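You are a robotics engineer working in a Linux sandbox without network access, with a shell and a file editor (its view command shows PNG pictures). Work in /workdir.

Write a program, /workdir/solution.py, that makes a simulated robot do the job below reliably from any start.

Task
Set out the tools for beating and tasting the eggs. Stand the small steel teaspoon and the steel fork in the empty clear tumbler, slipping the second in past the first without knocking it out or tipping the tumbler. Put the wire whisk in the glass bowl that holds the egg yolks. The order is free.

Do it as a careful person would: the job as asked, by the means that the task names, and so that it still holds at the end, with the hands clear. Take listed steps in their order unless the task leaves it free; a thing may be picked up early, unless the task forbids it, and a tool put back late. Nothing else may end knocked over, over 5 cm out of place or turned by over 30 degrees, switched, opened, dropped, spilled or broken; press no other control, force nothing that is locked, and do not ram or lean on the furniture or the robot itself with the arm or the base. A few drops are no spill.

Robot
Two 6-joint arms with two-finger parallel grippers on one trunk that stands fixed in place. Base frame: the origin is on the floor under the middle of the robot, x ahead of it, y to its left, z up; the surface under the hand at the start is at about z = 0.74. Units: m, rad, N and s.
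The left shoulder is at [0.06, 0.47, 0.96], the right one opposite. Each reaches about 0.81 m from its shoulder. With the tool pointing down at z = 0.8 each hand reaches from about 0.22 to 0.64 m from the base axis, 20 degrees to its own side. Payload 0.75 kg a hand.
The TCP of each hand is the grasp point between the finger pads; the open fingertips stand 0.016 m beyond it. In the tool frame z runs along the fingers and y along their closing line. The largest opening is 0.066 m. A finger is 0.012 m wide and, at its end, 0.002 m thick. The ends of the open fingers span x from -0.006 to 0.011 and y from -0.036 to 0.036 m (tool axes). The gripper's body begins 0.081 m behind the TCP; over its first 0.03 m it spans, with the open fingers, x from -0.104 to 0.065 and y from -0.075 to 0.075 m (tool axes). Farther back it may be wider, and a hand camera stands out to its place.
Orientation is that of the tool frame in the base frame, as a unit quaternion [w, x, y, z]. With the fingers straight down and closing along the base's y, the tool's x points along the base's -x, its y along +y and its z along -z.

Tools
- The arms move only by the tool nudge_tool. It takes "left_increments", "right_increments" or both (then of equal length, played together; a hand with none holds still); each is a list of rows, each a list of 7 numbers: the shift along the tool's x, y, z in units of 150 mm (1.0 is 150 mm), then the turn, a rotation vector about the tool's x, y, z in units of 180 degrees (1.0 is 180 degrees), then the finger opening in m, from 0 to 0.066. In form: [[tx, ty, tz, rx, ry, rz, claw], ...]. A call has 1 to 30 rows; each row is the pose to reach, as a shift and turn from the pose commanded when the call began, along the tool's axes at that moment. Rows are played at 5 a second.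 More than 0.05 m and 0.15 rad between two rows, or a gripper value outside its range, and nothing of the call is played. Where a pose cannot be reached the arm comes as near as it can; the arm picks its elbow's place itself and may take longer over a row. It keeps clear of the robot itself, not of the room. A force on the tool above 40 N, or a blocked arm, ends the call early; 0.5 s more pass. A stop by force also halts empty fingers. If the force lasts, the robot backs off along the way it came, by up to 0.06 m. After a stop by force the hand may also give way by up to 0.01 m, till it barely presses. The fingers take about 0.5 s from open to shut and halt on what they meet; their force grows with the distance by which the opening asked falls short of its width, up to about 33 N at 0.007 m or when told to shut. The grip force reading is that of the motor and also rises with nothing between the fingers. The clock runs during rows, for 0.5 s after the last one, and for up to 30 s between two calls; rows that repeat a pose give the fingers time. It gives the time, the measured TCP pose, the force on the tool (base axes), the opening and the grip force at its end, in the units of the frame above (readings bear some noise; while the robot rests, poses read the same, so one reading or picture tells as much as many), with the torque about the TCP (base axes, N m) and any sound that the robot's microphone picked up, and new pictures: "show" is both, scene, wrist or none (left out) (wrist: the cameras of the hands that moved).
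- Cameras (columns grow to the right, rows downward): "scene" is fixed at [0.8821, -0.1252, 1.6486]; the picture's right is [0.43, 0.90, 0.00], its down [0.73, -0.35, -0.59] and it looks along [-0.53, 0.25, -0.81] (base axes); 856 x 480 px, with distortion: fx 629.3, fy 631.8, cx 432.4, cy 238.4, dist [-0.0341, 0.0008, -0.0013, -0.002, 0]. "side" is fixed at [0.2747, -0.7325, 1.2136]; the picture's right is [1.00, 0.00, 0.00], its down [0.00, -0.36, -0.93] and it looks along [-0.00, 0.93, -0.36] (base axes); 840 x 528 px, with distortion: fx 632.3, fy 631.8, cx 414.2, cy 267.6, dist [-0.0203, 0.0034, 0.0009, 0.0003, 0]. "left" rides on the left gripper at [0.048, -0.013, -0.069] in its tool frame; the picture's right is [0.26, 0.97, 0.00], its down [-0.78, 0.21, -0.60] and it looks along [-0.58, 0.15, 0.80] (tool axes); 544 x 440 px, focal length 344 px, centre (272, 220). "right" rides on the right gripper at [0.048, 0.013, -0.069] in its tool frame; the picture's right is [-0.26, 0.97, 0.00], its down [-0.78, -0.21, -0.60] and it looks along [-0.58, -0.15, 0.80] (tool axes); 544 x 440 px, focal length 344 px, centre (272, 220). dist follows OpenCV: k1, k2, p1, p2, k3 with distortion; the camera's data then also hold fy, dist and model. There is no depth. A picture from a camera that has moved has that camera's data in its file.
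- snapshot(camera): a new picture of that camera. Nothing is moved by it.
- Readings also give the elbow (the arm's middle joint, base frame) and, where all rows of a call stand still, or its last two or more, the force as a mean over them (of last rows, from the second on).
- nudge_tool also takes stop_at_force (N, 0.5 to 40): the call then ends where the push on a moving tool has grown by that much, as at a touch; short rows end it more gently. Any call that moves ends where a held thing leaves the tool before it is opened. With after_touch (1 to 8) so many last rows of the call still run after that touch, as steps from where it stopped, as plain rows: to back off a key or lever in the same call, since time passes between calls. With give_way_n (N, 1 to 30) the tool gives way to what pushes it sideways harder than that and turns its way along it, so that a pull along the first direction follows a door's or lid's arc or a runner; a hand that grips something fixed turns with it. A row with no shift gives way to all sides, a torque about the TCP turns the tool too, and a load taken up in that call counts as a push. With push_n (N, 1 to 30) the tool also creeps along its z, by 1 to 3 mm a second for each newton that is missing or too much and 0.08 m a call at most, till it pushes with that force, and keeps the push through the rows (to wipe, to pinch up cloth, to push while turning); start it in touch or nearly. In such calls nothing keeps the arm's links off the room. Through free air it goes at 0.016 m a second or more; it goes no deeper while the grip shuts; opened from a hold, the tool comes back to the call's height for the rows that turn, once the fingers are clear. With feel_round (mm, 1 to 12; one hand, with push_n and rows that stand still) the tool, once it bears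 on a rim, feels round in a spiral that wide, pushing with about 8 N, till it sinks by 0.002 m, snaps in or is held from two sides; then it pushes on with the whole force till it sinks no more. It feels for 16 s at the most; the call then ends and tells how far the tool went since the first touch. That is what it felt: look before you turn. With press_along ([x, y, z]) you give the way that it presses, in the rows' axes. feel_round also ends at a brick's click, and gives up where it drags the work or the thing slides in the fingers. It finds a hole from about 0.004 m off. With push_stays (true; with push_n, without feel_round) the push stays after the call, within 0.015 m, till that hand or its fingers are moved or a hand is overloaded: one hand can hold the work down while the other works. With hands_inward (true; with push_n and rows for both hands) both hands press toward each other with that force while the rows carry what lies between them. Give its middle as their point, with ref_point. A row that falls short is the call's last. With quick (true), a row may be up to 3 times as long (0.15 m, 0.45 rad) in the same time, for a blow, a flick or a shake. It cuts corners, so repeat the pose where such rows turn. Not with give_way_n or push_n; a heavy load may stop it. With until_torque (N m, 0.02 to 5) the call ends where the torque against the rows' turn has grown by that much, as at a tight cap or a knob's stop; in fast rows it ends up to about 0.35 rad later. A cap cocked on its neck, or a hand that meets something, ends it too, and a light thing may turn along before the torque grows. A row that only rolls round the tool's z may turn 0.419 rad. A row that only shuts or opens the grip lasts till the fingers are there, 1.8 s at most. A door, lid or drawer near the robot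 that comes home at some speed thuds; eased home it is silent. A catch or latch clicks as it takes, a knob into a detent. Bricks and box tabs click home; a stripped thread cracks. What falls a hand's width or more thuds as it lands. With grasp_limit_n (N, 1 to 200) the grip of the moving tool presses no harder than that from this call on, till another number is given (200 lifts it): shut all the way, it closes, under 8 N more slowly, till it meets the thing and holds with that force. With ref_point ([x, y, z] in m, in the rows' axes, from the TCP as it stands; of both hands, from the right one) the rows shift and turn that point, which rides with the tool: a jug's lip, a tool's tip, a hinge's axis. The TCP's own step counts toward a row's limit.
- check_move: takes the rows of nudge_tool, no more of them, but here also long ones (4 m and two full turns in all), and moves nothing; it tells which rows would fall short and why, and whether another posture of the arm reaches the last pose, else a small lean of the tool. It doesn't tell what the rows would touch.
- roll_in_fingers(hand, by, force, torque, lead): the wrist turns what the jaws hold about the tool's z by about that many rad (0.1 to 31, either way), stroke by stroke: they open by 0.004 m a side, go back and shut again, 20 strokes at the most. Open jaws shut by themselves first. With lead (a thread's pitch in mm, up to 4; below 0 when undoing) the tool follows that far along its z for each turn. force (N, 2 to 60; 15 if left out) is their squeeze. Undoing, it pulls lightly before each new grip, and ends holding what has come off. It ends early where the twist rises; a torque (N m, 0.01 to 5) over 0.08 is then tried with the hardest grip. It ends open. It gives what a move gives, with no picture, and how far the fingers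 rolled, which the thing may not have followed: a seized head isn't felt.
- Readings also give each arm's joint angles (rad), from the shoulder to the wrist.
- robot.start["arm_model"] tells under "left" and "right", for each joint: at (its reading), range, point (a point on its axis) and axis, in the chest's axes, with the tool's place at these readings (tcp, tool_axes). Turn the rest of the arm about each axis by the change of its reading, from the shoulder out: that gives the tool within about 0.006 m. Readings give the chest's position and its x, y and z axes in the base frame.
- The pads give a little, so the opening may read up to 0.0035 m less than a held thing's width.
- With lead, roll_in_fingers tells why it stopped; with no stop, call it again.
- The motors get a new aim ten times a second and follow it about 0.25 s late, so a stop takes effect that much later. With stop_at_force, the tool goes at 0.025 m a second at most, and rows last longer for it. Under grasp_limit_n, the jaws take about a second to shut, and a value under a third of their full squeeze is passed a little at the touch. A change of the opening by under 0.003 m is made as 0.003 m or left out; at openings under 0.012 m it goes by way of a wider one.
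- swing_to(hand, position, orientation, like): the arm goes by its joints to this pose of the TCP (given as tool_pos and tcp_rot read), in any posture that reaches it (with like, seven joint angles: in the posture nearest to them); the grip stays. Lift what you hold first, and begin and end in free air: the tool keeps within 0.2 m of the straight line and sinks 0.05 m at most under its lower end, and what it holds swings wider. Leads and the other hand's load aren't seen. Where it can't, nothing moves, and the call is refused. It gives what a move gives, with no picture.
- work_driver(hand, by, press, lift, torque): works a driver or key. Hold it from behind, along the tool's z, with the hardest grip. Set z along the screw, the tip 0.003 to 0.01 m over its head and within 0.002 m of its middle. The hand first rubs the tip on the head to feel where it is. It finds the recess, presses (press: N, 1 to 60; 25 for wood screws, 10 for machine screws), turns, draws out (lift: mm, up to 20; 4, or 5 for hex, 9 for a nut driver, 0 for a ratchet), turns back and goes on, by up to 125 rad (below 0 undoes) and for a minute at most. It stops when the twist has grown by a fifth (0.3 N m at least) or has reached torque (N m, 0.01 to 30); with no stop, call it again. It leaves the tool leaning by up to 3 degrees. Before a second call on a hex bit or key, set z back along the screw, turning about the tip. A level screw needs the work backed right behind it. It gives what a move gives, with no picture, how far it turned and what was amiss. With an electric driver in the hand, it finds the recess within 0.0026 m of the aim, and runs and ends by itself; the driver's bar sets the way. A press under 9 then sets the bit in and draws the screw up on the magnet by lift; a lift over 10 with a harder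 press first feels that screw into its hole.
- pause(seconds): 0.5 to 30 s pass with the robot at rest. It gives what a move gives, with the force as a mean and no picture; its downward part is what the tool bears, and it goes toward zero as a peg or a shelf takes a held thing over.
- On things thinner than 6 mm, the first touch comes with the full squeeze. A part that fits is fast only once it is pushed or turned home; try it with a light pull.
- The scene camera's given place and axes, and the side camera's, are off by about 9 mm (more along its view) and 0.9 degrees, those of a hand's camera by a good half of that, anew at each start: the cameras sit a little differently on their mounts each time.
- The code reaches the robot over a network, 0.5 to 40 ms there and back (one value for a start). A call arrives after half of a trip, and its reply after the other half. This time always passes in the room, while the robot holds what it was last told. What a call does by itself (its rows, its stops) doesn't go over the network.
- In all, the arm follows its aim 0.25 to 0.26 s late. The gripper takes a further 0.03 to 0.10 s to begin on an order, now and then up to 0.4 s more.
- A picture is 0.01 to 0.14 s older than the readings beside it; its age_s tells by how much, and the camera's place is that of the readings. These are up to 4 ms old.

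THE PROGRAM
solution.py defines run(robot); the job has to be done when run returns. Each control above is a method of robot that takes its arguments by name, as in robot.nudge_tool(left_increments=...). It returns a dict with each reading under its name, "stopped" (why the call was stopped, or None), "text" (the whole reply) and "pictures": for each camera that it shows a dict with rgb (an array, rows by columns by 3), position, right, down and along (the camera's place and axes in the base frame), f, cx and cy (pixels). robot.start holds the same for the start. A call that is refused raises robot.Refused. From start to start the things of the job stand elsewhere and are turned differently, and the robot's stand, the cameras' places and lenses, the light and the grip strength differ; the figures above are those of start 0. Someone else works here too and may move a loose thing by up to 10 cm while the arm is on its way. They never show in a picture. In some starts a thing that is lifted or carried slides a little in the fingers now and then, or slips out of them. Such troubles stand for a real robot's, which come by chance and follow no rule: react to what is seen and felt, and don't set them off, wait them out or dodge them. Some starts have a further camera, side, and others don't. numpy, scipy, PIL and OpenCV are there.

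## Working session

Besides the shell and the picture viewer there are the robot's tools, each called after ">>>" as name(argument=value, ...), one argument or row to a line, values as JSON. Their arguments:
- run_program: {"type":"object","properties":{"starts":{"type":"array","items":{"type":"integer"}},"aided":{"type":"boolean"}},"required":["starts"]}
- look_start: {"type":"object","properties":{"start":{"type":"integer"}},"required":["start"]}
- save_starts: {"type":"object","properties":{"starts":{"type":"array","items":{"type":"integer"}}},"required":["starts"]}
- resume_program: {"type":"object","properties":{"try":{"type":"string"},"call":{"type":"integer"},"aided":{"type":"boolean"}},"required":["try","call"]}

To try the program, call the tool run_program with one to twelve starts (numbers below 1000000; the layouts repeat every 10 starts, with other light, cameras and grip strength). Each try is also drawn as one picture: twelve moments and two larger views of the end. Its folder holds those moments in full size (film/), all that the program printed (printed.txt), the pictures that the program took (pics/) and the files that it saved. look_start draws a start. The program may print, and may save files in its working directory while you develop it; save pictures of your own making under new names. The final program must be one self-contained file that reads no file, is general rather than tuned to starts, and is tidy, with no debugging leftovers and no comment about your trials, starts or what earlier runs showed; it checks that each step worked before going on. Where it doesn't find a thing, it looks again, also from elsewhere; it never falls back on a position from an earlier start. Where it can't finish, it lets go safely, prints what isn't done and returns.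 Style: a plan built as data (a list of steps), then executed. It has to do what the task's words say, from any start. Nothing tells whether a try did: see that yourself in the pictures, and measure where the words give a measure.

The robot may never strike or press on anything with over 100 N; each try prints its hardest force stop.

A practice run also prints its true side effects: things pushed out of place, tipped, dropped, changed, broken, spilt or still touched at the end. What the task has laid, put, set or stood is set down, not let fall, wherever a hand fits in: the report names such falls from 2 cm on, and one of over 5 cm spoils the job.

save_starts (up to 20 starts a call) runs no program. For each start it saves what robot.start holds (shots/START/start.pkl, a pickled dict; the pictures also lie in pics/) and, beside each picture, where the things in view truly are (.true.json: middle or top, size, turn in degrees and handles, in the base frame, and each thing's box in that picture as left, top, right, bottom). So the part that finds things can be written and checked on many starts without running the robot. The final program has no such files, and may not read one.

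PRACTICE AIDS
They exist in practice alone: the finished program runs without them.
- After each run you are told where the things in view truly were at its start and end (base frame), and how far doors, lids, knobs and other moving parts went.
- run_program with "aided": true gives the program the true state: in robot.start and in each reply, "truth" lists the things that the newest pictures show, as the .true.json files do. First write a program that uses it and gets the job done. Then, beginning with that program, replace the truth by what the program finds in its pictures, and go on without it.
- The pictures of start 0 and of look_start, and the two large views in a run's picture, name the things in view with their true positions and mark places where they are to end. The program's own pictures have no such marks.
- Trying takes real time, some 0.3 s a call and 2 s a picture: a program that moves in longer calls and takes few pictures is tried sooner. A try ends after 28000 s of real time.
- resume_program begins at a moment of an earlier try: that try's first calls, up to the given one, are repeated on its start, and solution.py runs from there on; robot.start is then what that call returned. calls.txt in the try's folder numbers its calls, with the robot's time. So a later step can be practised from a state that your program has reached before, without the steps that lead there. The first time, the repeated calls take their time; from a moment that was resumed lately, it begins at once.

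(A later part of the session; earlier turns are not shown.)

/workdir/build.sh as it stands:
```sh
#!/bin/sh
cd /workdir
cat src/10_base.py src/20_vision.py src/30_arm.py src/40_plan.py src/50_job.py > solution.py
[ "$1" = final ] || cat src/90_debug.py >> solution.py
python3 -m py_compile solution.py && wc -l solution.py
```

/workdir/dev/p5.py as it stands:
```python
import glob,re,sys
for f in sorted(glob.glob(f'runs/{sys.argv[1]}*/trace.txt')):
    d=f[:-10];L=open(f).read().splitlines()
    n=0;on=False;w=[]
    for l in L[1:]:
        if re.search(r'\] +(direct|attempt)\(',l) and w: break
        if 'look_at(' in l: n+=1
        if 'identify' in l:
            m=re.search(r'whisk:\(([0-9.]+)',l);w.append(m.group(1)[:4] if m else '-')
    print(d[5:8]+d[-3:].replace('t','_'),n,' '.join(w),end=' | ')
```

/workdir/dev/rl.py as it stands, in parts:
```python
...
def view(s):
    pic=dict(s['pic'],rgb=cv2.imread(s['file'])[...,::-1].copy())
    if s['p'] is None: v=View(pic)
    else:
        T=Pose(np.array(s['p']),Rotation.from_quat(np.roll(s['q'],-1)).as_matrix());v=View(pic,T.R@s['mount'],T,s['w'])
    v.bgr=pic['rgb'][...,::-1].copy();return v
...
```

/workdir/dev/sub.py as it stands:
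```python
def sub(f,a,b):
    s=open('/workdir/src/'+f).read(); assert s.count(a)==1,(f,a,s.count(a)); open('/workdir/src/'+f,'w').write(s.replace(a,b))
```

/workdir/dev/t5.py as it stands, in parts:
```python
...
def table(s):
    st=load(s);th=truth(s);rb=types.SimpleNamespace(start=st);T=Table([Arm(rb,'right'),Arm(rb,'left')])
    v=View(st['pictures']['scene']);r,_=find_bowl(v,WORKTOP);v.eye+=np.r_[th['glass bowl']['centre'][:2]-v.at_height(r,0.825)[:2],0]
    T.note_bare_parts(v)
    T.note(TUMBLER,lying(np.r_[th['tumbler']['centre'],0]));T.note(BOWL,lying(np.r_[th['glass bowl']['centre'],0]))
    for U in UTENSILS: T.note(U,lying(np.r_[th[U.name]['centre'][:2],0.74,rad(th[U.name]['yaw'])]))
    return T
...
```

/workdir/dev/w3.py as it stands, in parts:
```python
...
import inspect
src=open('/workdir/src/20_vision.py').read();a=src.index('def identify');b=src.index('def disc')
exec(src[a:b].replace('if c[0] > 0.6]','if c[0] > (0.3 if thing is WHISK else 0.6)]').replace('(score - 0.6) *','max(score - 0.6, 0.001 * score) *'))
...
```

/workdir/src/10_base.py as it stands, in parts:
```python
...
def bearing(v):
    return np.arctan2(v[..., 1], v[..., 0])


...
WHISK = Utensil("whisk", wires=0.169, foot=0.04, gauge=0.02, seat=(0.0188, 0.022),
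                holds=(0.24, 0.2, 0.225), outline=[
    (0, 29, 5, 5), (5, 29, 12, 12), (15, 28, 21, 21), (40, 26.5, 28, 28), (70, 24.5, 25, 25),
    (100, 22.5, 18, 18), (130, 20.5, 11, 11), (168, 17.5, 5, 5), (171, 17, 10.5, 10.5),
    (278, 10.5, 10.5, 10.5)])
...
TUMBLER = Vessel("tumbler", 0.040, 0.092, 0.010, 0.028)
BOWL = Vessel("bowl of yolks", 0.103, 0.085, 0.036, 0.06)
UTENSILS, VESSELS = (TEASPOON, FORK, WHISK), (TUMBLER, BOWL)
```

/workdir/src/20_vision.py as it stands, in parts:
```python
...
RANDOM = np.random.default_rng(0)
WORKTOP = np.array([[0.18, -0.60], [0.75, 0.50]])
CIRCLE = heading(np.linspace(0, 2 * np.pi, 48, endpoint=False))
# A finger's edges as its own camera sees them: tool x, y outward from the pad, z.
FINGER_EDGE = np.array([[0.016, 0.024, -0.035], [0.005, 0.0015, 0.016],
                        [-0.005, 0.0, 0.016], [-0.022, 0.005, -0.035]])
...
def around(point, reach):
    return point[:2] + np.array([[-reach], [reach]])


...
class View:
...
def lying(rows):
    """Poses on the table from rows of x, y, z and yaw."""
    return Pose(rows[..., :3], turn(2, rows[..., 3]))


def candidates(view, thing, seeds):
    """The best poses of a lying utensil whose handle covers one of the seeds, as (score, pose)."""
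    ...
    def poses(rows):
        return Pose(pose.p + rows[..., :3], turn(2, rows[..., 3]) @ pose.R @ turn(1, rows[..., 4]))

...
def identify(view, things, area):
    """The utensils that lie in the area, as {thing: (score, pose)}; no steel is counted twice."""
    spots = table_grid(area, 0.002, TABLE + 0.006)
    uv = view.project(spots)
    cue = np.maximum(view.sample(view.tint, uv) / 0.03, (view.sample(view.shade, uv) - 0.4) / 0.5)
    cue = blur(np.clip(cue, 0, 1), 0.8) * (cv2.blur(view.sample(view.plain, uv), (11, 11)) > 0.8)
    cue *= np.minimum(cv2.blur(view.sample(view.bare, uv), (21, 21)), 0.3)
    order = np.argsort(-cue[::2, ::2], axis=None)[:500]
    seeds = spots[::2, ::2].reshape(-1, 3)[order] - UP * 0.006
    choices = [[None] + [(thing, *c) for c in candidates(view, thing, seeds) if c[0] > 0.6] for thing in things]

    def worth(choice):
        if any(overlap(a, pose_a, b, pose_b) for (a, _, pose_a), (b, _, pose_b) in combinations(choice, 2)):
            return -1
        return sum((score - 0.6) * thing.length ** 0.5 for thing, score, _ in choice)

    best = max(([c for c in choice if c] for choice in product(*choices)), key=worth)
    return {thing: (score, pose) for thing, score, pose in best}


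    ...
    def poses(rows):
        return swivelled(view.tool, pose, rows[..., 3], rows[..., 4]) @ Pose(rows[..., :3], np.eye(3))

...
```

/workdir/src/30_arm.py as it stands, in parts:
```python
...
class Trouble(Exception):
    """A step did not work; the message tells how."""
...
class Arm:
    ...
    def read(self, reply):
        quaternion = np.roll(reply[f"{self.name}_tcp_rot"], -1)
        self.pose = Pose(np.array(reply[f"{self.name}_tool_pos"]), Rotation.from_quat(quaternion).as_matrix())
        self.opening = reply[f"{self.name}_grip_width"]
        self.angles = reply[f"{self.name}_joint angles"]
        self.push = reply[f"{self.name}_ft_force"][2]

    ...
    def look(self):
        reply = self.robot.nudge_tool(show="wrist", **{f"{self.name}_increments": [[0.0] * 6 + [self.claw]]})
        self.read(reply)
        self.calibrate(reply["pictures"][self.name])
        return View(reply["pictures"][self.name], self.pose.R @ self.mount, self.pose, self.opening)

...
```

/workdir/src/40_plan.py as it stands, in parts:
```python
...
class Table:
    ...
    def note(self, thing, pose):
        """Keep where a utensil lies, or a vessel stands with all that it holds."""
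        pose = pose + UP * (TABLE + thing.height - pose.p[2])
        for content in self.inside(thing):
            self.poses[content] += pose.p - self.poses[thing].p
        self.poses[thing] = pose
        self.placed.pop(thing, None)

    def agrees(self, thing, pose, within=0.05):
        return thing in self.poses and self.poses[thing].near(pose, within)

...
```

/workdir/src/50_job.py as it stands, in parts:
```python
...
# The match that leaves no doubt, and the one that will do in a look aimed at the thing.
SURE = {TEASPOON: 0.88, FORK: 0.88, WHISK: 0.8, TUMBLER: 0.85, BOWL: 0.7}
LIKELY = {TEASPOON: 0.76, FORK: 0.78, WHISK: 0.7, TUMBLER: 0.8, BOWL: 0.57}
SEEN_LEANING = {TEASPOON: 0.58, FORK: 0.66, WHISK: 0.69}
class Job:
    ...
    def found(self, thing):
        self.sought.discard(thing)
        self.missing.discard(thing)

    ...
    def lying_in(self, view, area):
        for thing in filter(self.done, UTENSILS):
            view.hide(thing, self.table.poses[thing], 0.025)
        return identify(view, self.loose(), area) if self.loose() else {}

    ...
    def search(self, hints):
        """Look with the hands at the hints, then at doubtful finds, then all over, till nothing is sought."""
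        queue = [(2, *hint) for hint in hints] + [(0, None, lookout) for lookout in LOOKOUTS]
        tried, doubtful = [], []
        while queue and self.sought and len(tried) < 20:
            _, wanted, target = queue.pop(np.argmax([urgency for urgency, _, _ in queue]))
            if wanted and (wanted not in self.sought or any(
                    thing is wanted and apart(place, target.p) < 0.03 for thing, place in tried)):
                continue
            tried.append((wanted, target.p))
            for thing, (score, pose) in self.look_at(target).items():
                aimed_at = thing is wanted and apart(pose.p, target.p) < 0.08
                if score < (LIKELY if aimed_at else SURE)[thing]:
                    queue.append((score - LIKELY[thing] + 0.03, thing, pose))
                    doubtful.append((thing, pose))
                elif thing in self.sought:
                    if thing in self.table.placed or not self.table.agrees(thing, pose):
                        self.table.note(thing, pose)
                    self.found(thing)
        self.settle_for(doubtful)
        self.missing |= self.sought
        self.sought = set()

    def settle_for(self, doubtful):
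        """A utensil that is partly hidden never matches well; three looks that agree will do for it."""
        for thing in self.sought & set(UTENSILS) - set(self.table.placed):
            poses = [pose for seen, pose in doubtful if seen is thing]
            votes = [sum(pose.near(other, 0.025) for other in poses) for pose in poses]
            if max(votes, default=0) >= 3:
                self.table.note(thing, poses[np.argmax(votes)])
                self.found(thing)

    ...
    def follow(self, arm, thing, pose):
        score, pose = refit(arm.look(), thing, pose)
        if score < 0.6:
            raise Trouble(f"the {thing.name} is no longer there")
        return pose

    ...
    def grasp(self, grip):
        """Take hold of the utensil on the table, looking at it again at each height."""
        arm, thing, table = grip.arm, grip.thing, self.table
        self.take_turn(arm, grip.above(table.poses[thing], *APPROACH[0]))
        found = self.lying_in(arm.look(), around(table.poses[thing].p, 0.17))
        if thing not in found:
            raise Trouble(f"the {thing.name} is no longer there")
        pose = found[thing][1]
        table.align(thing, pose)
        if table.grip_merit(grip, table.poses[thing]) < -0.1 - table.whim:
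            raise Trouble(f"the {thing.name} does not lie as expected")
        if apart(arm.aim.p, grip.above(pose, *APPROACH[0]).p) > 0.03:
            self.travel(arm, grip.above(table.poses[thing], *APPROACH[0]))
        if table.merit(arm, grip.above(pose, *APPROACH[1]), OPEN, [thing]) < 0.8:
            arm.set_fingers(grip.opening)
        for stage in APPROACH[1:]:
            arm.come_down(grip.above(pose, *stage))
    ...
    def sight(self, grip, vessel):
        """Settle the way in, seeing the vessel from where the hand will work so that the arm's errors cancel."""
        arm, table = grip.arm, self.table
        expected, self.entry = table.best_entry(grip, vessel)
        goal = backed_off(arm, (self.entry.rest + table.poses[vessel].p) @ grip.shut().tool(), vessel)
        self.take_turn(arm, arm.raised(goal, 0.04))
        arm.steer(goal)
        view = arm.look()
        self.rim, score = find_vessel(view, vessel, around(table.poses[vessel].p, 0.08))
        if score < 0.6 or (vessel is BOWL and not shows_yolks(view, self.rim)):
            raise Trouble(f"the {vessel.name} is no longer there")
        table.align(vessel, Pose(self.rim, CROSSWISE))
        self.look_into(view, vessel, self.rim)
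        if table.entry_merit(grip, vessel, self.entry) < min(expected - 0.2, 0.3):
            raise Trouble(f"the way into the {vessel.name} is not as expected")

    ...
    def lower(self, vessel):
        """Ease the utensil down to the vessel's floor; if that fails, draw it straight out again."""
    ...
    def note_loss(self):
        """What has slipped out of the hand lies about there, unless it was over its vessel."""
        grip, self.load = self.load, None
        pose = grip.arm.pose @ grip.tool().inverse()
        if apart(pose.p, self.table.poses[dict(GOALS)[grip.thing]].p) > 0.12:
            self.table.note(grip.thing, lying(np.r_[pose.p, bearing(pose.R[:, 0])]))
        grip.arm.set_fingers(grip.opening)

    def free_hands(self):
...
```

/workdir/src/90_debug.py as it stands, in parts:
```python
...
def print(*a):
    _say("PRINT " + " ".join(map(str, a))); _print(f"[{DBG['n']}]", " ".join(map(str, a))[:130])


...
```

```bash
cd /workdir; python3 - <<'E'
exec(open('/workdir/dev/sub.py').read())
sub('20_vision.py','''WORKTOP = np.array([[0.18, -0.60], [0.75, 0.50]])
''','''WORKTOP = np.array([[0.18, -0.60], [0.75, 0.50]])
# The least match that counts as a find. The whisk's wires are faint from afar, so less still hints at it.
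FAIR, FAINT = 0.6, 0.45
''')
sub('20_vision.py','''    choices = [[None] + [(thing, *c) for c in candidates(view, thing, seeds) if c[0] > 0.6] for thing in things]
''','''    choices = [[None] + [(thing, score, pose) for score, pose in candidates(view, thing, seeds)
                         if score > (FAINT if thing is WHISK else FAIR)] for thing in things]
''')
sub('20_vision.py','sum((score - 0.6) * thing.length ** 0.5 for','sum(max(score - FAIR, score / 1000) * thing.length ** 0.5 for')
sub('50_job.py','WHISK: 0.8, TUMBLER: 0.85','WHISK: 0.76, TUMBLER: 0.85')
sub('50_job.py','WHISK: 0.7, TUMBLER: 0.8,','WHISK: 0.65, TUMBLER: 0.8,')
sub('50_job.py','''        for thing in filter(self.done, UTENSILS):
            view.hide''','''        for thing in self.table.placed:
            view.hide''')
sub('50_job.py','''                    doubtful.append((thing, pose))
''','''                    doubtful.append((thing, score, pose))
''')
sub('50_job.py','poses = [pose for seen, pose in doubtful if seen is thing]','poses = [pose for seen, score, pose in doubtful if seen is thing and score > FAIR]')
sub('50_job.py','''        if score < 0.6:
            raise Trouble(f"the {thing.name} is no longer there")
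        return pose''','''        if score < FAIR:
            raise Trouble(f"the {thing.name} is no longer there")
        return pose''')
sub('50_job.py','''        found = self.lying_in(arm.look(), around(table.poses[thing].p, 0.17))
        if thing not in found:
            raise Trouble(f"the {thing.name} is no longer there")
        pose = found[thing][1]
''','''        score, pose = self.lying_in(arm.look(), around(table.poses[thing].p, 0.17)).get(thing, (0, None))
        if score < FAIR:
            raise Trouble(f"the {thing.name} is no longer there")
''')
sub('50_job.py','if score < 0.6 or (vessel is BOWL','if score < FAIR or (vessel is BOWL')
E
grep -n "marks = " -A2 src/50_job.py
```

```text
110:        marks = [(pose.p, table.poses[thing].p - pose.p) for thing, (_, pose) in seen.items()
111-                 if thing in table.mapped and table.agrees(thing, pose, 0.08)]
112-        for thing, (score, pose) in seen.items():
```

```bash
cd /workdir; python3 - <<'E'
exec(open('/workdir/dev/sub.py').read())
sub('50_job.py','''for thing, (_, pose) in seen.items()
                 if thing in table.mapped and table.agrees(thing, pose, 0.08)]''','''for thing, (score, pose) in seen.items()
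                 if thing in table.mapped and table.agrees(thing, pose, 0.08) and score > FAIR]''')
sub('50_job.py','''                        self.table.note(thing, pose)
                    self.found(thing)
''','''                        self.table.note(thing, pose)
                        self.table.mapped.discard(thing)
                    self.found(thing)
''')
sub('50_job.py','''            self.table.note(grip.thing, lying(np.r_[pose.p, bearing(pose.R[:, 0])]))
''','''            self.table.note(grip.thing, lying(np.r_[pose.p, bearing(pose.R[:, 0])]))
        self.table.mapped.discard(grip.thing)
''')
E
cat > dev/b3.py <<'E'
import re,glob,sys,numpy as np
for d in sorted(glob.glob(f'/workdir/runs/{sys.argv[1]}*/trace.txt')):
    on=False;P=[];b=None
    for l in open(d):
        m=re.search(r'TRUE glass bowl \[(.*?)\]',l)
        if m: b=np.array(eval(m.group(1)))
        if 'lower(bowl' in l: on=True;P=[]
        m=re.search(r'TRUE whisk \[(.*?)\] yaw (\S+) tilt \S+ slope (\S+)',l)
        if m and on: P.append((np.array(eval(m.group(1))),float(m.group(2)),float(m.group(3)),b))
    out=[]
    for p,y,t,b in P[-5:]:
        y,t=np.radians([y,t]);h=p+0.105*np.array([np.cos(y)*np.cos(t),np.sin(y)*np.cos(t),-np.sin(t)])
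        out.append(f"({1000*((h-b)[0]*np.cos(y)+(h-b)[1]*np.sin(y)):.0f},{1000*(h[2]-0.74):.0f},s{np.degrees(t):.0f})")
    print(d[-17:-10],' '.join(out))
E
./build.sh
```

```text
1607 solution.py
```

>>> run_program(
  starts=[53,55,58,60,61,62,63,64,65,67,68,69],
  aided=true,
)

```text
start 53: the program ran to its end; ended at 334 s after 235 calls; force stops 0; side effects: none; picture: runs/027_start53/film.png
truly, at the start (base frame, m): teaspoon middle [0.32, -0.009, 0.747], turned -2.0 degrees; tumbler top [0.287, 0.132, 0.752], turned 169.0 degrees; fork middle [0.352, -0.078, 0.751], turned -15.0 degrees; whisk middle [0.345, -0.273, 0.767], turned 30.0 degrees; glass bowl middle [0.583, 0.321, 0.783], turned 0.0 degrees; tumbler middle [0.287, 0.132, 0.786], turned 169.0 degrees; clean paper towel middle [0.378, 0.305, 0.74], its own corners [[0.264, 0.19, 0.74], [0.492, 0.19, 0.74], [0.492, 0.42, 0.74], [0.264, 0.42, 0.74]], 100% lying open; burnt crumb middle [0.256, 0.32, 0.743], turned 95.0 degrees; stained paper towel middle [0.358, 0.338, 0.741], its own corners [[0.233, 0.223, 0.74], [0.483, 0.225, 0.741], [0.482, 0.453, 0.74], [0.23, 0.451, 0.74]], 100% lying open; piece of mozzarella middle [0.573, 0.009, 0.754], turned 114.0 degrees; basil leaf middle [0.604, -0.009, 0.752], turned 140.0 degrees; piece of mozzarella middle [0.62, -0.041, 0.754], turned 71.0 degrees; egg yolk middle [0.557, 0.31, 0.749]; plain pizza base middle [0.64, -0.28, 0.75], turned 80.0 degrees; piece of mozzarella middle [0.594, 0.075, 0.754], turned 167.0 degrees; pizza pan middle [0.64, -0.28, 0.747], turned 0.0 degrees
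truly, at the end (base frame, m): teaspoon middle [0.292, 0.161, 0.815], turned -150.0 degrees; tumbler top [0.287, 0.132, 0.752], turned 170.0 degrees; fork middle [0.287, 0.163, 0.83], turned -92.0 degrees; whisk middle [0.531, 0.321, 0.826], turned 1.0 degrees; glass bowl middle [0.583, 0.321, 0.783], turned 0.0 degrees; bacon rasher middle [0.318, 0.6, 0.765]; cast-iron skillet middle [0.36, 0.67, 0.783], turned 73.0 degrees; bacon rasher middle [0.33, 0.557, 0.764]; bacon rasher middle [0.347, 0.636, 0.765]; bacon rasher middle [0.361, 0.675, 0.764]; round wooden board middle [0.345, 0.608, 0.748], turned 20.0 degrees; bacon rasher middle [0.4, 0.575, 0.765]
END calls=235 t=334 cpu=31

start 55: the program ran to its end; ended at 635 s after 328 calls; force stops 0; side effects: none; picture: runs/027_start55/film.png
truly, at the start (base frame, m): teaspoon middle [0.419, -0.021, 0.747], turned 111.0 degrees; tumbler top [0.319, 0.069, 0.752], turned 171.0 degrees; fork middle [0.353, -0.142, 0.751], turned -171.0 degrees; whisk middle [0.36, -0.22, 0.767], turned 0.0 degrees; glass bowl middle [0.583, 0.271, 0.783], turned 0.0 degrees; tumbler middle [0.319, 0.069, 0.786], turned 171.0 degrees; clean paper towel middle [0.378, 0.255, 0.74], its own corners [[0.264, 0.14, 0.74], [0.492, 0.14, 0.74], [0.492, 0.37, 0.74], [0.264, 0.37, 0.74]], 100% lying open; burnt crumb middle [0.256, 0.27, 0.743], turned 95.0 degrees; stained paper towel middle [0.358, 0.288, 0.741], its own corners [[0.233, 0.173, 0.74], [0.483, 0.175, 0.741], [0.482, 0.403, 0.74], [0.23, 0.401, 0.74]], 100% lying open; piece of mozzarella middle [0.573, -0.041, 0.754], turned 114.0 degrees; piece of mozzarella middle [0.62, -0.091, 0.754], turned 71.0 degrees; basil leaf middle [0.604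, -0.059, 0.752], turned 140.0 degrees; piece of mozzarella middle [0.594, 0.025, 0.754], turned 167.0 degrees; egg yolk middle [0.557, 0.26, 0.749]; plain pizza base middle [0.64, -0.33, 0.75], turned 80.0 degrees; piece of mozzarella middle [0.634, -0.023, 0.754], turned 160.0 degrees
truly, at the end (base frame, m): teaspoon middle [0.33, 0.092, 0.814], turned -167.0 degrees; tumbler top [0.319, 0.069, 0.752], turned 171.0 degrees; fork middle [0.295, 0.09, 0.832], turned -51.0 degrees; whisk middle [0.539, 0.277, 0.827], turned 2.0 degrees; glass bowl middle [0.592, 0.274, 0.783], turned -4.0 degrees; cast-iron skillet middle [0.36, 0.62, 0.783], turned 73.0 degrees; bacon rasher middle [0.318, 0.55, 0.765]; bacon rasher middle [0.347, 0.586, 0.765]; bacon rasher middle [0.361, 0.625, 0.764]; bacon rasher middle [0.33, 0.507, 0.764]; round wooden board middle [0.345, 0.558, 0.748], turned 20.0 degrees; bacon rasher middle [0.4, 0.525, 0.765]
[190] whisk: it is not clear what the bowl of yolks holds
[234] whisk: the whisk or the bowl of yolks is nowhere to be seen
[281] whisk: the whisk or the bowl of yolks is nowhere to be seen
END calls=328 t=635 cpu=111

start 58: the program ran to its end; ended at 411 s after 296 calls; force stops 0; side effects: none; picture: runs/027_start58/film.png
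truly, at the start (base frame, m): teaspoon middle [0.396, -0.049, 0.747], turned 169.0 degrees; tumbler top [0.417, 0.053, 0.752], turned 165.0 degrees; fork middle [0.44, -0.12, 0.751], turned 0.0 degrees; whisk middle [0.477, -0.342, 0.767], turned 89.0 degrees; glass bowl middle [0.633, 0.271, 0.783], turned 0.0 degrees; tumbler middle [0.417, 0.053, 0.786], turned 165.0 degrees; burnt crumb middle [0.306, 0.27, 0.743], turned 95.0 degrees; clean paper towel middle [0.428, 0.255, 0.74], its own corners [[0.314, 0.14, 0.74], [0.542, 0.14, 0.74], [0.542, 0.37, 0.74], [0.314, 0.37, 0.74]], 100% lying open; stained paper towel middle [0.408, 0.288, 0.741], its own corners [[0.283, 0.173, 0.74], [0.533, 0.175, 0.741], [0.532, 0.403, 0.74], [0.28, 0.401, 0.74]], 100% lying open; piece of mozzarella middle [0.623, -0.041, 0.754], turned 114.0 degrees; piece of mozzarella middle [0.67, -0.091, 0.754], turned 71.0 degrees; basil leaf middle [0.654, -0.059, 0.752], turned 140.0 degrees
truly, at the end (base frame, m): teaspoon middle [0.434, 0.075, 0.814], turned -177.0 degrees; tumbler top [0.417, 0.053, 0.752], turned 165.0 degrees; fork middle [0.404, 0.083, 0.832], turned -76.0 degrees; whisk middle [0.581, 0.275, 0.824], turned -3.0 degrees; glass bowl middle [0.633, 0.271, 0.783], turned 0.0 degrees; bacon rasher middle [0.368, 0.55, 0.765]; cast-iron skillet middle [0.41, 0.62, 0.783], turned 73.0 degrees; bacon rasher middle [0.397, 0.586, 0.765]; bacon rasher middle [0.38, 0.507, 0.764]; bacon rasher middle [0.411, 0.625, 0.764]; round wooden board middle [0.395, 0.558, 0.748], turned 20.0 degrees; bacon rasher middle [0.45, 0.525, 0.765]
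[200] whisk: the whisk does not lie as expected
END calls=296 t=411 cpu=41

start 60: the program ran to its end; ended at 286 s after 193 calls; force stops 0; side effects: none; picture: runs/027_start60/film.png
truly, at the start (base frame, m): teaspoon middle [0.325, 0.049, 0.747], turned 95.0 degrees; tumbler top [0.401, 0.081, 0.752], turned 4.0 degrees; fork middle [0.344, -0.087, 0.751], turned 12.0 degrees; whisk middle [0.36, -0.17, 0.767], turned 0.0 degrees; glass bowl middle [0.583, 0.321, 0.783], turned 0.0 degrees; tumbler middle [0.401, 0.081, 0.786], turned 4.0 degrees; burnt crumb middle [0.256, 0.32, 0.743], turned 95.0 degrees; clean paper towel middle [0.378, 0.305, 0.74], its own corners [[0.264, 0.19, 0.74], [0.492, 0.19, 0.74], [0.492, 0.42, 0.74], [0.264, 0.42, 0.74]], 100% lying open; stained paper towel middle [0.358, 0.338, 0.741], its own corners [[0.233, 0.223, 0.74], [0.483, 0.225, 0.741], [0.482, 0.453, 0.74], [0.23, 0.451, 0.74]], 100% lying open; piece of mozzarella middle [0.573, 0.009, 0.754], turned 114.0 degrees; egg yolk middle [0.557, 0.31, 0.749]; basil leaf middle [0.604, -0.009, 0.752], turned 140.0 degrees
truly, at the end (base frame, m): teaspoon middle [0.422, 0.1, 0.816], turned -83.0 degrees; tumbler top [0.401, 0.081, 0.752], turned 4.0 degrees; fork middle [0.431, 0.088, 0.83], turned -167.0 degrees; whisk middle [0.532, 0.321, 0.826], turned 0.0 degrees; glass bowl middle [0.583, 0.321, 0.783], turned 0.0 degrees; bacon rasher middle [0.318, 0.6, 0.765]; cast-iron skillet middle [0.36, 0.67, 0.783], turned 73.0 degrees; bacon rasher middle [0.33, 0.557, 0.764]; bacon rasher middle [0.347, 0.636, 0.765]; bacon rasher middle [0.361, 0.675, 0.764]; round wooden board middle [0.345, 0.608, 0.748], turned 20.0 degrees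; bacon rasher middle [0.4, 0.575, 0.765]
END calls=193 t=286 cpu=25

start 61: the program ran to its end; ended at 584 s after 341 calls; force stops 0; side effects: none; picture: runs/027_start61/film.png
truly, at the start (base frame, m): teaspoon middle [0.4, -0.1, 0.747], turned 0.0 degrees; tumbler top [0.389, 0.024, 0.752], turned 137.0 degrees; fork middle [0.321, -0.182, 0.751], turned -177.0 degrees; whisk middle [0.396, -0.36, 0.767], turned -100.0 degrees; glass bowl middle [0.583, 0.221, 0.783], turned 0.0 degrees; tumbler middle [0.389, 0.024, 0.786], turned 137.0 degrees; clean paper towel middle [0.378, 0.205, 0.74], its own corners [[0.264, 0.09, 0.74], [0.492, 0.09, 0.74], [0.492, 0.32, 0.74], [0.264, 0.32, 0.74]], 100% lying open; stained paper towel middle [0.358, 0.238, 0.741], its own corners [[0.233, 0.123, 0.74], [0.483, 0.125, 0.741], [0.482, 0.353, 0.74], [0.23, 0.351, 0.74]], 100% lying open; egg yolk middle [0.557, 0.21, 0.749]; piece of mozzarella middle [0.594, -0.025, 0.754], turned 167.0 degrees; piece of mozzarella middle [0.573, -0.091, 0.754], turned 114.0 degrees; egg yolk middle [0.599, 0.222, 0.749]; cling film middle [0.537, 0.411, 0.817], turned -7.0 degrees; piece of mozzarella middle [0.659, -0.009, 0.754], turned 3.0 degrees; basil leaf middle [0.604, -0.109, 0.752], turned 140.0 degrees; piece of mozzarella middle [0.634, -0.073, 0.754], turned 160.0 degrees
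truly, at the end (base frame, m): teaspoon middle [0.392, 0.053, 0.816], turned -149.0 degrees; tumbler top [0.389, 0.024, 0.752], turned 137.0 degrees; fork middle [0.371, 0.05, 0.831], turned -61.0 degrees; whisk middle [0.53, 0.22, 0.827], turned -3.0 degrees; glass bowl middle [0.583, 0.221, 0.783], turned 0.0 degrees; cast-iron skillet middle [0.36, 0.57, 0.783], turned 73.0 degrees; bacon rasher middle [0.318, 0.5, 0.765]; bacon rasher middle [0.347, 0.536, 0.765]; bacon rasher middle [0.361, 0.575, 0.764]; bacon rasher middle [0.33, 0.457, 0.764]; round wooden board middle [0.345, 0.508, 0.748], turned 20.0 degrees; bacon rasher middle [0.4, 0.475, 0.765]
[28] teaspoon: the teaspoon is no longer there
[78] teaspoon: the teaspoon does not lie as expected
[211] fork: it is not clear what the tumbler holds
END calls=341 t=584 cpu=77

start 62: the program ran to its end; ended at 650 s after 428 calls; force stops 0; side effects: none; picture: runs/027_start62/film.png
truly, at the start (base frame, m): teaspoon middle [0.3, -0.101, 0.747], turned 103.0 degrees; tumbler top [0.342, 0.064, 0.752], turned -62.0 degrees; fork middle [0.356, -0.217, 0.751], turned 90.0 degrees; whisk middle [0.29, -0.331, 0.767], turned -86.0 degrees; glass bowl middle [0.583, 0.271, 0.783], turned 0.0 degrees; tumbler middle [0.342, 0.064, 0.786], turned -62.0 degrees; clean paper towel middle [0.378, 0.255, 0.74], its own corners [[0.264, 0.14, 0.74], [0.492, 0.14, 0.74], [0.492, 0.37, 0.74], [0.264, 0.37, 0.74]], 100% lying open; burnt crumb middle [0.256, 0.27, 0.743], turned 95.0 degrees; stained paper towel middle [0.358, 0.288, 0.741], its own corners [[0.233, 0.173, 0.74], [0.483, 0.175, 0.741], [0.482, 0.403, 0.74], [0.23, 0.401, 0.74]], 100% lying open; piece of mozzarella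 middle [0.594, 0.025, 0.754], turned 167.0 degrees; piece of mozzarella middle [0.573, -0.041, 0.754], turned 114.0 degrees; egg yolk middle [0.557, 0.26, 0.749]; basil leaf middle [0.604, -0.059, 0.752], turned 140.0 degrees; egg yolk middle [0.599, 0.272, 0.749]; piece of mozzarella middle [0.634, -0.023, 0.754], turned 160.0 degrees; piece of mozzarella middle [0.659, 0.041, 0.754], turned 3.0 degrees
truly, at the end (base frame, m): teaspoon middle [0.34, 0.079, 0.806], turned -99.0 degrees; tumbler top [0.342, 0.064, 0.752], turned -62.0 degrees; fork middle [0.372, 0.072, 0.83], turned -167.0 degrees; whisk middle [0.537, 0.273, 0.827], turned -1.0 degrees; glass bowl middle [0.588, 0.271, 0.783], turned 0.0 degrees; bacon rasher middle [0.318, 0.55, 0.765]; cast-iron skillet middle [0.36, 0.62, 0.783], turned 73.0 degrees; bacon rasher middle [0.347, 0.586, 0.765]; bacon rasher middle [0.361, 0.625, 0.764]; bacon rasher middle [0.33, 0.507, 0.764]; round wooden board middle [0.345, 0.558, 0.748], turned 20.0 degrees; bacon rasher middle [0.4, 0.525, 0.765]
truly, parts that move: dial turns from 0 (shut) to 355 (open) degrees: 0 at the start, 0 to 0 on the way, 0 at the end
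[53] teaspoon: the way into the tumbler is not as expected
[93] teaspoon: the teaspoon is not in the right hand
[127] teaspoon: the right arm was stopped: stopped in row 25 (right hand): the held thing left the tool; the commanded pose is now the m
[208] teaspoon: the right arm was stopped: stopped in row 14 (right hand): the held thing left the tool; the commanded pose is now the m
[245] teaspoon: the teaspoon is not between the fingers
END calls=428 t=650 cpu=74

start 63: the program ran to its end; ended at 291 s after 193 calls; force stops 0; side effects: none; picture: runs/027_start63/film.png
truly, at the start (base frame, m): teaspoon middle [0.32, -0.009, 0.747], turned -2.0 degrees; tumbler top [0.287, 0.132, 0.752], turned 169.0 degrees; fork middle [0.352, -0.078, 0.751], turned -15.0 degrees; whisk middle [0.345, -0.273, 0.767], turned 30.0 degrees; glass bowl middle [0.583, 0.321, 0.783], turned 0.0 degrees; tumbler middle [0.287, 0.132, 0.786], turned 169.0 degrees; burnt crumb middle [0.256, 0.32, 0.743], turned 95.0 degrees; clean paper towel middle [0.378, 0.305, 0.74], its own corners [[0.264, 0.19, 0.74], [0.492, 0.19, 0.74], [0.492, 0.42, 0.74], [0.264, 0.42, 0.74]], 100% lying open; stained paper towel middle [0.358, 0.338, 0.741], its own corners [[0.233, 0.223, 0.74], [0.483, 0.225, 0.741], [0.482, 0.453, 0.74], [0.23, 0.451, 0.74]], 100% lying open; piece of mozzarella middle [0.573, 0.009, 0.754], turned 114.0 degrees
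truly, at the end (base frame, m): teaspoon middle [0.26, 0.143, 0.815], turned -75.0 degrees; tumbler top [0.287, 0.132, 0.752], turned 170.0 degrees; fork middle [0.258, 0.121, 0.831], turned 19.0 degrees; whisk middle [0.529, 0.321, 0.825], turned 0.0 degrees; glass bowl middle [0.583, 0.321, 0.783], turned 0.0 degrees; bacon rasher middle [0.318, 0.6, 0.765]; cast-iron skillet middle [0.36, 0.67, 0.783], turned 73.0 degrees; bacon rasher middle [0.33, 0.557, 0.764]; bacon rasher middle [0.347, 0.636, 0.765]; bacon rasher middle [0.361, 0.675, 0.764]; round wooden board middle [0.345, 0.608, 0.748], turned 20.0 degrees; bacon rasher middle [0.4, 0.575, 0.765]
[99] fork: it is not clear what the tumbler holds
END calls=193 t=291 cpu=33

start 64: the program ran to its end; ended at 391 s after 275 calls; force stops 0; side effects: none; picture: runs/027_start64/film.png
truly, at the start (base frame, m): teaspoon middle [0.295, -0.004, 0.747], turned -136.0 degrees; tumbler top [0.41, 0.031, 0.752], turned 86.0 degrees; fork middle [0.319, -0.126, 0.751], turned 13.0 degrees; whisk middle [0.32, -0.31, 0.766], turned -19.0 degrees; glass bowl middle [0.583, 0.271, 0.783], turned 0.0 degrees; tumbler middle [0.41, 0.031, 0.786], turned 86.0 degrees; clean paper towel middle [0.378, 0.255, 0.74], its own corners [[0.264, 0.14, 0.74], [0.492, 0.14, 0.74], [0.492, 0.37, 0.74], [0.264, 0.37, 0.74]], 100% lying open; stained paper towel middle [0.358, 0.288, 0.741], its own corners [[0.233, 0.173, 0.74], [0.483, 0.175, 0.741], [0.482, 0.403, 0.74], [0.23, 0.401, 0.74]], 100% lying open; piece of mozzarella middle [0.573, -0.041, 0.754], turned 114.0 degrees; piece of mozzarella middle [0.594, 0.025, 0.754], turned 167.0 degrees; basil leaf middle [0.604, -0.059, 0.752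], turned 140.0 degrees; piece of mozzarella middle [0.62, -0.091, 0.754], turned 71.0 degrees; egg yolk middle [0.557, 0.26, 0.749]; piece of mozzarella middle [0.634, -0.023, 0.754], turned 160.0 degrees; margherita pizza middle [0.64, -0.025, 0.75], turned 40.0 degrees; egg yolk middle [0.599, 0.272, 0.749]
truly, at the end (base frame, m): teaspoon middle [0.433, 0.043, 0.813], turned 158.0 degrees; tumbler top [0.41, 0.031, 0.752], turned 86.0 degrees; fork middle [0.405, 0.063, 0.833], turned -95.0 degrees; whisk middle [0.526, 0.271, 0.824], turned -1.0 degrees; glass bowl middle [0.583, 0.271, 0.783], turned 0.0 degrees; bacon rasher middle [0.318, 0.55, 0.765]; cast-iron skillet middle [0.36, 0.62, 0.783], turned 73.0 degrees; bacon rasher middle [0.347, 0.586, 0.765]; bacon rasher middle [0.361, 0.625, 0.764]; bacon rasher middle [0.33, 0.507, 0.764]; round wooden board middle [0.345, 0.558, 0.748], turned 20.0 degrees; bacon rasher middle [0.4, 0.525, 0.765]
END calls=275 t=390 cpu=38

start 65: the program ran to its end; ended at 580 s after 317 calls; force stops 0; side effects: none; picture: runs/027_start65/film.png
truly, at the start (base frame, m): teaspoon middle [0.419, -0.021, 0.747], turned 111.0 degrees; tumbler top [0.319, 0.069, 0.752], turned 171.0 degrees; fork middle [0.353, -0.142, 0.751], turned -171.0 degrees; whisk middle [0.36, -0.22, 0.767], turned 0.0 degrees; glass bowl middle [0.583, 0.271, 0.783], turned 0.0 degrees; tumbler middle [0.319, 0.069, 0.786], turned 171.0 degrees; clean paper towel middle [0.378, 0.255, 0.74], its own corners [[0.264, 0.14, 0.74], [0.492, 0.14, 0.74], [0.492, 0.37, 0.74], [0.264, 0.37, 0.74]], 100% lying open; stained paper towel middle [0.358, 0.288, 0.741], its own corners [[0.233, 0.173, 0.74], [0.483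, 0.175, 0.741], [0.482, 0.403, 0.74], [0.23, 0.401, 0.74]], 100% lying open; burnt crumb middle [0.256, 0.27, 0.743], turned 95.0 degrees; egg yolk middle [0.557, 0.26, 0.749]; cling film middle [0.537, 0.461, 0.817], turned -7.0 degrees; egg yolk middle [0.599, 0.272, 0.749]; piece of mozzarella middle [0.594, 0.025, 0.754], turned 167.0 degrees; bacon rasher middle [0.33, 0.507, 0.764]; piece of mozzarella middle [0.573, -0.041, 0.754], turned 114.0 degrees; sauce tub middle [0.571, 0.457, 0.785], turned -7.0 degrees
truly, at the end (base frame, m): teaspoon middle [0.32, 0.098, 0.816], turned -147.0 degrees; tumbler top [0.319, 0.069, 0.752], turned 171.0 degrees; fork middle [0.303, 0.096, 0.83], turned -60.0 degrees; whisk middle [0.548, 0.228, 0.82], turned 46.0 degrees; glass bowl middle [0.583, 0.271, 0.783], turned 0.0 degrees; cast-iron skillet middle [0.36, 0.62, 0.783], turned 73.0 degrees; bacon rasher middle [0.318, 0.55, 0.765]; bacon rasher middle [0.347, 0.586, 0.765]; bacon rasher middle [0.33, 0.507, 0.764]; round wooden board middle [0.345, 0.558, 0.748], turned 20.0 degrees
[104] fork: it is not clear what the tumbler holds
[123] whisk: the whisk is no longer there
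[194] whisk: the whisk sits badly in the fingers
[248] whisk: it is not clear what the bowl of yolks holds
[292] whisk: the whisk or the bowl of yolks is nowhere to be seen
END calls=317 t=580 cpu=84

start 67: the program ran to its end; ended at 375 s after 254 calls; force stops 0; side effects: none; picture: runs/027_start67/film.png
truly, at the start (base frame, m): teaspoon middle [0.407, -0.016, 0.747], turned -109.0 degrees; tumbler top [0.297, 0.044, 0.752], turned -36.0 degrees; fork middle [0.357, -0.136, 0.751], turned -12.0 degrees; whisk middle [0.36, -0.22, 0.767], turned 0.0 degrees; glass bowl middle [0.583, 0.271, 0.783], turned 0.0 degrees; tumbler middle [0.297, 0.044, 0.786], turned -36.0 degrees; clean paper towel middle [0.378, 0.255, 0.74], its own corners [[0.264, 0.14, 0.74], [0.492, 0.14, 0.74], [0.492, 0.37, 0.74], [0.264, 0.37, 0.74]], 100% lying open; stained paper towel middle [0.358, 0.288, 0.741], its own corners [[0.233, 0.173, 0.74], [0.483, 0.175, 0.741], [0.482, 0.403, 0.74], [0.23, 0.401, 0.74]], 100% lying open; piece of mozzarella middle [0.573, -0.041, 0.754], turned 114.0 degrees; egg yolk middle [0.557, 0.26, 0.749]; basil leaf middle [0.604, -0.059, 0.752], turned 140.0 degrees; piece of mozzarella middle [0.62, -0.091, 0.754], turned 71.0 degrees; piece of mozzarella middle [0.594, 0.025, 0.754], turned 167.0 degrees; egg yolk middle [0.599, 0.272, 0.749]; piece of mozzarella middle [0.634, -0.023, 0.754], turned 160.0 degrees; cling film middle [0.537, 0.461, 0.817], turned -7.0 degrees
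truly, at the end (base frame, m): teaspoon middle [0.311, 0.067, 0.814], turned -173.0 degrees; tumbler top [0.297, 0.044, 0.752], turned -36.0 degrees; fork middle [0.286, 0.074, 0.832], turned -75.0 degrees; whisk middle [0.531, 0.274, 0.823], turned -3.0 degrees; glass bowl middle [0.583, 0.271, 0.783], turned 0.0 degrees; bacon rasher middle [0.318, 0.55, 0.765]; cast-iron skillet middle [0.36, 0.62, 0.783], turned 73.0 degrees; bacon rasher middle [0.347, 0.586, 0.765]; bacon rasher middle [0.361, 0.625, 0.764]; bacon rasher middle [0.33, 0.507, 0.764]; round wooden board middle [0.345, 0.558, 0.748], turned 20.0 degrees; bacon rasher middle [0.4, 0.525, 0.765]
[126] whisk: the right arm was stopped: stopped in row 1 (right hand): the held thing left the tool; the commanded pose is now the measu
[197] whisk: the left arm was stopped: stopped in row 1 (left hand): the held thing left the tool; the commanded pose is now the measure
END calls=254 t=375 cpu=35

start 68: the program ran to its end; ended at 1040 s after 581 calls; force stops 0; side effects: none; picture: runs/027_start68/film.png
truly, at the start (base frame, m): teaspoon middle [0.396, -0.049, 0.747], turned 169.0 degrees; tumbler top [0.417, 0.053, 0.752], turned 165.0 degrees; fork middle [0.44, -0.12, 0.751], turned 0.0 degrees; whisk middle [0.477, -0.342, 0.767], turned 89.0 degrees; glass bowl middle [0.633, 0.271, 0.783], turned 0.0 degrees; tumbler middle [0.417, 0.053, 0.786], turned 165.0 degrees; burnt crumb middle [0.306, 0.27, 0.743], turned 95.0 degrees; clean paper towel middle [0.428, 0.255, 0.74], its own corners [[0.314, 0.14, 0.74], [0.542, 0.14, 0.74], [0.542, 0.37, 0.74], [0.314, 0.37, 0.74]], 100% lying open; stained paper towel middle [0.408, 0.288, 0.741], its own corners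 [[0.283, 0.173, 0.74], [0.533, 0.175, 0.741], [0.532, 0.403, 0.74], [0.28, 0.401, 0.74]], 100% lying open; piece of mozzarella middle [0.623, -0.041, 0.754], turned 114.0 degrees; basil leaf middle [0.654, -0.059, 0.752], turned 140.0 degrees
truly, at the end (base frame, m): teaspoon middle [0.426, 0.064, 0.81], turned -119.0 degrees; tumbler top [0.417, 0.053, 0.752], turned 165.0 degrees; fork middle [0.422, 0.084, 0.83], turned -101.0 degrees; whisk middle [0.579, 0.266, 0.825], turned 2.0 degrees; glass bowl middle [0.633, 0.271, 0.783], turned 0.0 degrees; bacon rasher middle [0.368, 0.55, 0.765]; cast-iron skillet middle [0.41, 0.62, 0.783], turned 73.0 degrees; bacon rasher middle [0.397, 0.586, 0.765]; bacon rasher middle [0.38, 0.507, 0.764]; bacon rasher middle [0.411, 0.625, 0.764]; round wooden board middle [0.395, 0.558, 0.748], turned 20.0 degrees; bacon rasher middle [0.45, 0.525, 0.765]
[25] teaspoon: the teaspoon is no longer there
[30] teaspoon: the teaspoon is no longer there
[34] teaspoon: the teaspoon is no longer there
[38] teaspoon: the teaspoon is no longer there
[42] teaspoon: the teaspoon does not lie as expected
[69] fork: the right arm was stopped: stopped in row 9 (right hand): the held thing left the tool; the commanded pose is now the measur
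[101] fork: the fork is not in the right hand
[285] whisk: it is not clear what the bowl of yolks holds
[319] teaspoon: the teaspoon is no longer there
[365] teaspoon: the teaspoon or the tumbler is nowhere to be seen
[474] teaspoon: the tumbler is no longer there
[526] teaspoon: the right arm was stopped: stopped in row 5 (right hand): the held thing left the tool; the commanded pose is now the me
END calls=581 t=1040 cpu=183

start 69: the program ran to its end; ended at 346 s after 240 calls; force stops 0; side effects: none; picture: runs/027_start69/film.png
truly, at the start (base frame, m): teaspoon middle [0.277, 0.008, 0.747], turned 160.0 degrees; tumbler top [0.42, 0.05, 0.752], turned 0.0 degrees; fork middle [0.441, -0.133, 0.751], turned -88.0 degrees; whisk middle [0.306, -0.319, 0.767], turned -84.0 degrees; glass bowl middle [0.583, 0.271, 0.783], turned 0.0 degrees; tumbler middle [0.42, 0.05, 0.786], turned 0.0 degrees; clean paper towel middle [0.378, 0.255, 0.74], its own corners [[0.264, 0.14, 0.74], [0.492, 0.14, 0.74], [0.492, 0.37, 0.74], [0.264, 0.37, 0.74]], 100% lying open; burnt crumb middle [0.256, 0.27, 0.743], turned 95.0 degrees; stained paper towel middle [0.358, 0.288, 0.741], its own corners [[0.233, 0.173, 0.74], [0.483, 0.175, 0.741], [0.482, 0.403, 0.74], [0.23, 0.401, 0.74]], 100% lying open; egg yolk middle [0.557, 0.26, 0.749]; piece of mozzarella middle [0.594, 0.025, 0.754], turned 167.0 degrees; piece of mozzarella middle [0.573, -0.041, 0.754], turned 114.0 degrees; egg yolk middle [0.599, 0.272, 0.749]; cling film middle [0.537, 0.461, 0.817], turned -7.0 degrees; basil leaf middle [0.604, -0.059, 0.752], turned 140.0 degrees; piece of mozzarella middle [0.62, -0.091, 0.754], turned 71.0 degrees
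truly, at the end (base frame, m): teaspoon middle [0.444, 0.042, 0.813], turned -148.0 degrees; tumbler top [0.42, 0.05, 0.752], turned 0.0 degrees; fork middle [0.415, 0.018, 0.831], turned 90.0 degrees; whisk middle [0.536, 0.266, 0.827], turned -2.0 degrees; glass bowl middle [0.588, 0.27, 0.783], turned 1.0 degrees; bacon rasher middle [0.318, 0.55, 0.765]; cast-iron skillet middle [0.36, 0.62, 0.783], turned 73.0 degrees; bacon rasher middle [0.347, 0.586, 0.765]; bacon rasher middle [0.361, 0.625, 0.764]; bacon rasher middle [0.33, 0.507, 0.764]; round wooden board middle [0.345, 0.558, 0.748], turned 20.0 degrees; bacon rasher middle [0.4, 0.525, 0.765]
END calls=240 t=346 cpu=30
```

```bash
cd /workdir; export OMP_NUM_THREADS=1; python3 dev/an.py 027 | cut -c1-200; python3 dev/b3.py 027; python3 dev/p5.py 027; echo; for r in 55 65 68; do echo == $r; grep -E "find_leaning\(whisk|PRINT whisk|find_vessel\(bowl" runs/027_start$r/trace.txt | sed -E 's/\[([0-9]+) [0-9]+s\] */\1 /; s/find_leaning\(([a-z]{4})[a-z]*, .*-> \(([0-9.-]+), .*(yaw-?[0-9]+).*/W \2 \3/; s/find_vessel.*, ([0-9.]{1,4})[0-9]*\) .*/b\1/; s/PRINT (.{20}).*/\1/' | awk -v lo=$([ $r = 55 ] && echo 185 || ([ $r = 65 ] && echo 245 || echo 280)) '$1>=lo' | head -48 | tr '\n' ';' | cut -c1-800; echo; done
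```

```text
/027_start53 picks 5 looks 2 whisk -52 z0.826 t23 | 
/027_start55 picks 4 looks 62 whisk -53 z0.827 t22 | 186:lower/wh gla 9mm t0
/027_start58 picks 7 looks 5 whisk -52 z0.824 t51 | 
/027_start60 picks 4 looks 2 whisk -51 z0.826 t23 | 
/027_start61 picks 8 looks 18 whisk -53 z0.827 t23 | 
/027_start62 picks 10 looks 6 whisk -51 z0.827 t23 | 127:SOUND; 208:SOUND; 375:lower/wh gla 5mm t0
/027_start63 picks 4 looks 4 whisk -54 z0.825 t25 | 
/027_start64 picks 6 looks 3 whisk -57 z0.824 t29 | 
/027_start65 picks 6 looks 35 whisk -55 z0.82 t97 | 120:SOUND
/027_start67 picks 6 looks 4 whisk -52 z0.823 t52 | 
/027_start68 picks 16 looks 51 whisk -54 z0.825 t26 | 
/027_start69 picks 5 looks 2 whisk -52 z0.827 t23 | 235:lower/wh gla 5mm t0
start53 (25,131,s9) (27,107,s9) (31,88,s10) (48,79,s10) (50,61,s14)
start55 (36,100,s20) (41,86,s19) (44,66,s20) (61,67,s17) (49,62,s14)
start58 (25,102,s19) (27,86,s19) (31,67,s19) (48,61,s19) (49,57,s15)
start60 (30,103,s18) (32,87,s18) (36,66,s19) (52,64,s17) (51,61,s14)
start61 (27,103,s18) (30,90,s18) (38,75,s18) (49,61,s18) (49,62,s14)
start62 (34,103,s17) (38,85,s17) (42,65,s18) (58,65,s16) (51,63,s13)
start63 (21,103,s15) (26,91,s14) (32,73,s14) (44,61,s15) (47,56,s16)
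start64 (12,94,s20) (14,78,s20) (20,61,s20) (34,51,s20) (42,50,s19)
start65 (21,94,s27) (26,78,s26) (35,62,s26) (46,52,s26) (44,46,s19)
start67 (25,97,s17) (27,79,s17) (34,62,s18) (50,60,s16) (49,54,s16)
start68 (16,101,s17) (19,86,s17) (22,63,s19) (40,59,s18) (46,54,s17)
start69 (30,94,s16) (34,78,s16) (38,61,s16) (55,64,s13) (50,62,s14)
027_53 2 0.57 0.59 0.89 | 027_55 2 - - 0.93 | 027_58 4 0.48 0.61 - 0.74 0.88 | 027_60 2 0.45 - 0.84 | 027_61 4 0.45 0.51 - 0.48 0.80 | 027_62 2 0.46 0.59 0.83 | 027_63 2 0.58 - 0.90 | 027_64 3 0.49 0.67 0.48 0.76 | 027_65 1 0.46 0.82 | 027_67 2 0.57 - 0.87 | 027_68 5 0.49 0.65 0.47 0.68 0.59 0.46 | 027_69 2 0.55 0.45 0.75 | 
== 55
190 b0.72;190 W 0.645 yaw4;190 whisk: it is not cle;192 b0.95;194 b0.88;194 W 0.600 yaw17;197 b0.58;199 b0.56;201 b0.53;203 b0.56;205 b0.29;207 b0.51;209 b0;212 b0.64;212 W 0.541 yaw8;214 b0;216 b0.53;218 b0;220 b0.37;222 b0.40;224 b0.66;226 b0.48;228 b0;230 b0;232 b0;234 b0;234 whisk: the whisk or ;236 b0.95;238 b0.86;238 W 0.632 yaw-12;241 b0.58;243 b0;245 b0.36;247 b0;249 b0.28;251 b0.50;253 b0;256 b0.65;256 W 0.619 yaw-2;258 b0.57;260 b0.54;262 b0.42;264 b0.39;266 b0.33;268 b0.66;268 W 0.600 yaw-4;270 b0;272 b0;

== 65
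248 b0.65;248 W 0.585 yaw37;248 whisk: it is not cle;250 b0.70;252 b0.44;254 b0.59;254 W 0.613 yaw37;257 b0.52;259 b0;261 b0.46;263 b0;265 b0.64;267 b0;269 b0.60;272 b0.63;272 W 0.672 yaw28;274 b0.49;276 b0.52;278 b0.75;280 b0.43;282 b0.51;284 b0.29;286 b0;288 b0.48;290 b0;292 b0.50;292 whisk: the whisk or ;294 b0.71;296 b0.60;296 W 0.252 yaw23;298 b0.72;298 W 0.562 yaw23;301 b0.53;303 b0;305 b0;307 b0;309 b0;311 b0.27;313 b0;316 b0.78;316 W 0.787 yaw35;

== 68
285 b0.74;285 W 0.643 yaw7;285 whisk: it is not cle;287 b0.78;289 b0;291 b0.72;291 W 0.623 yaw1;293 b0;295 b0;297 b0;300 b0;303 b0;305 b0.25;307 b0;310 b0.60;310 W 0.772 yaw-4;312 b0.79;321 b0.79;323 b0;325 b0.68;327 b0.29;329 b0.41;331 b0;333 b0;335 b0.52;337 b0;340 b0.49;343 b0.44;345 b0.45;347 b0;349 b0.59;351 b0.66;351 W 0.485 yaw-19;354 b0.30;356 b0.55;358 b0.69;362 b0;365 b0.62;367 b0.79;369 b0;371 b0;373 b0;375 b0.42;377 b0;379 b0.68;381 b0.52;383 b0;386 b0.44;
```

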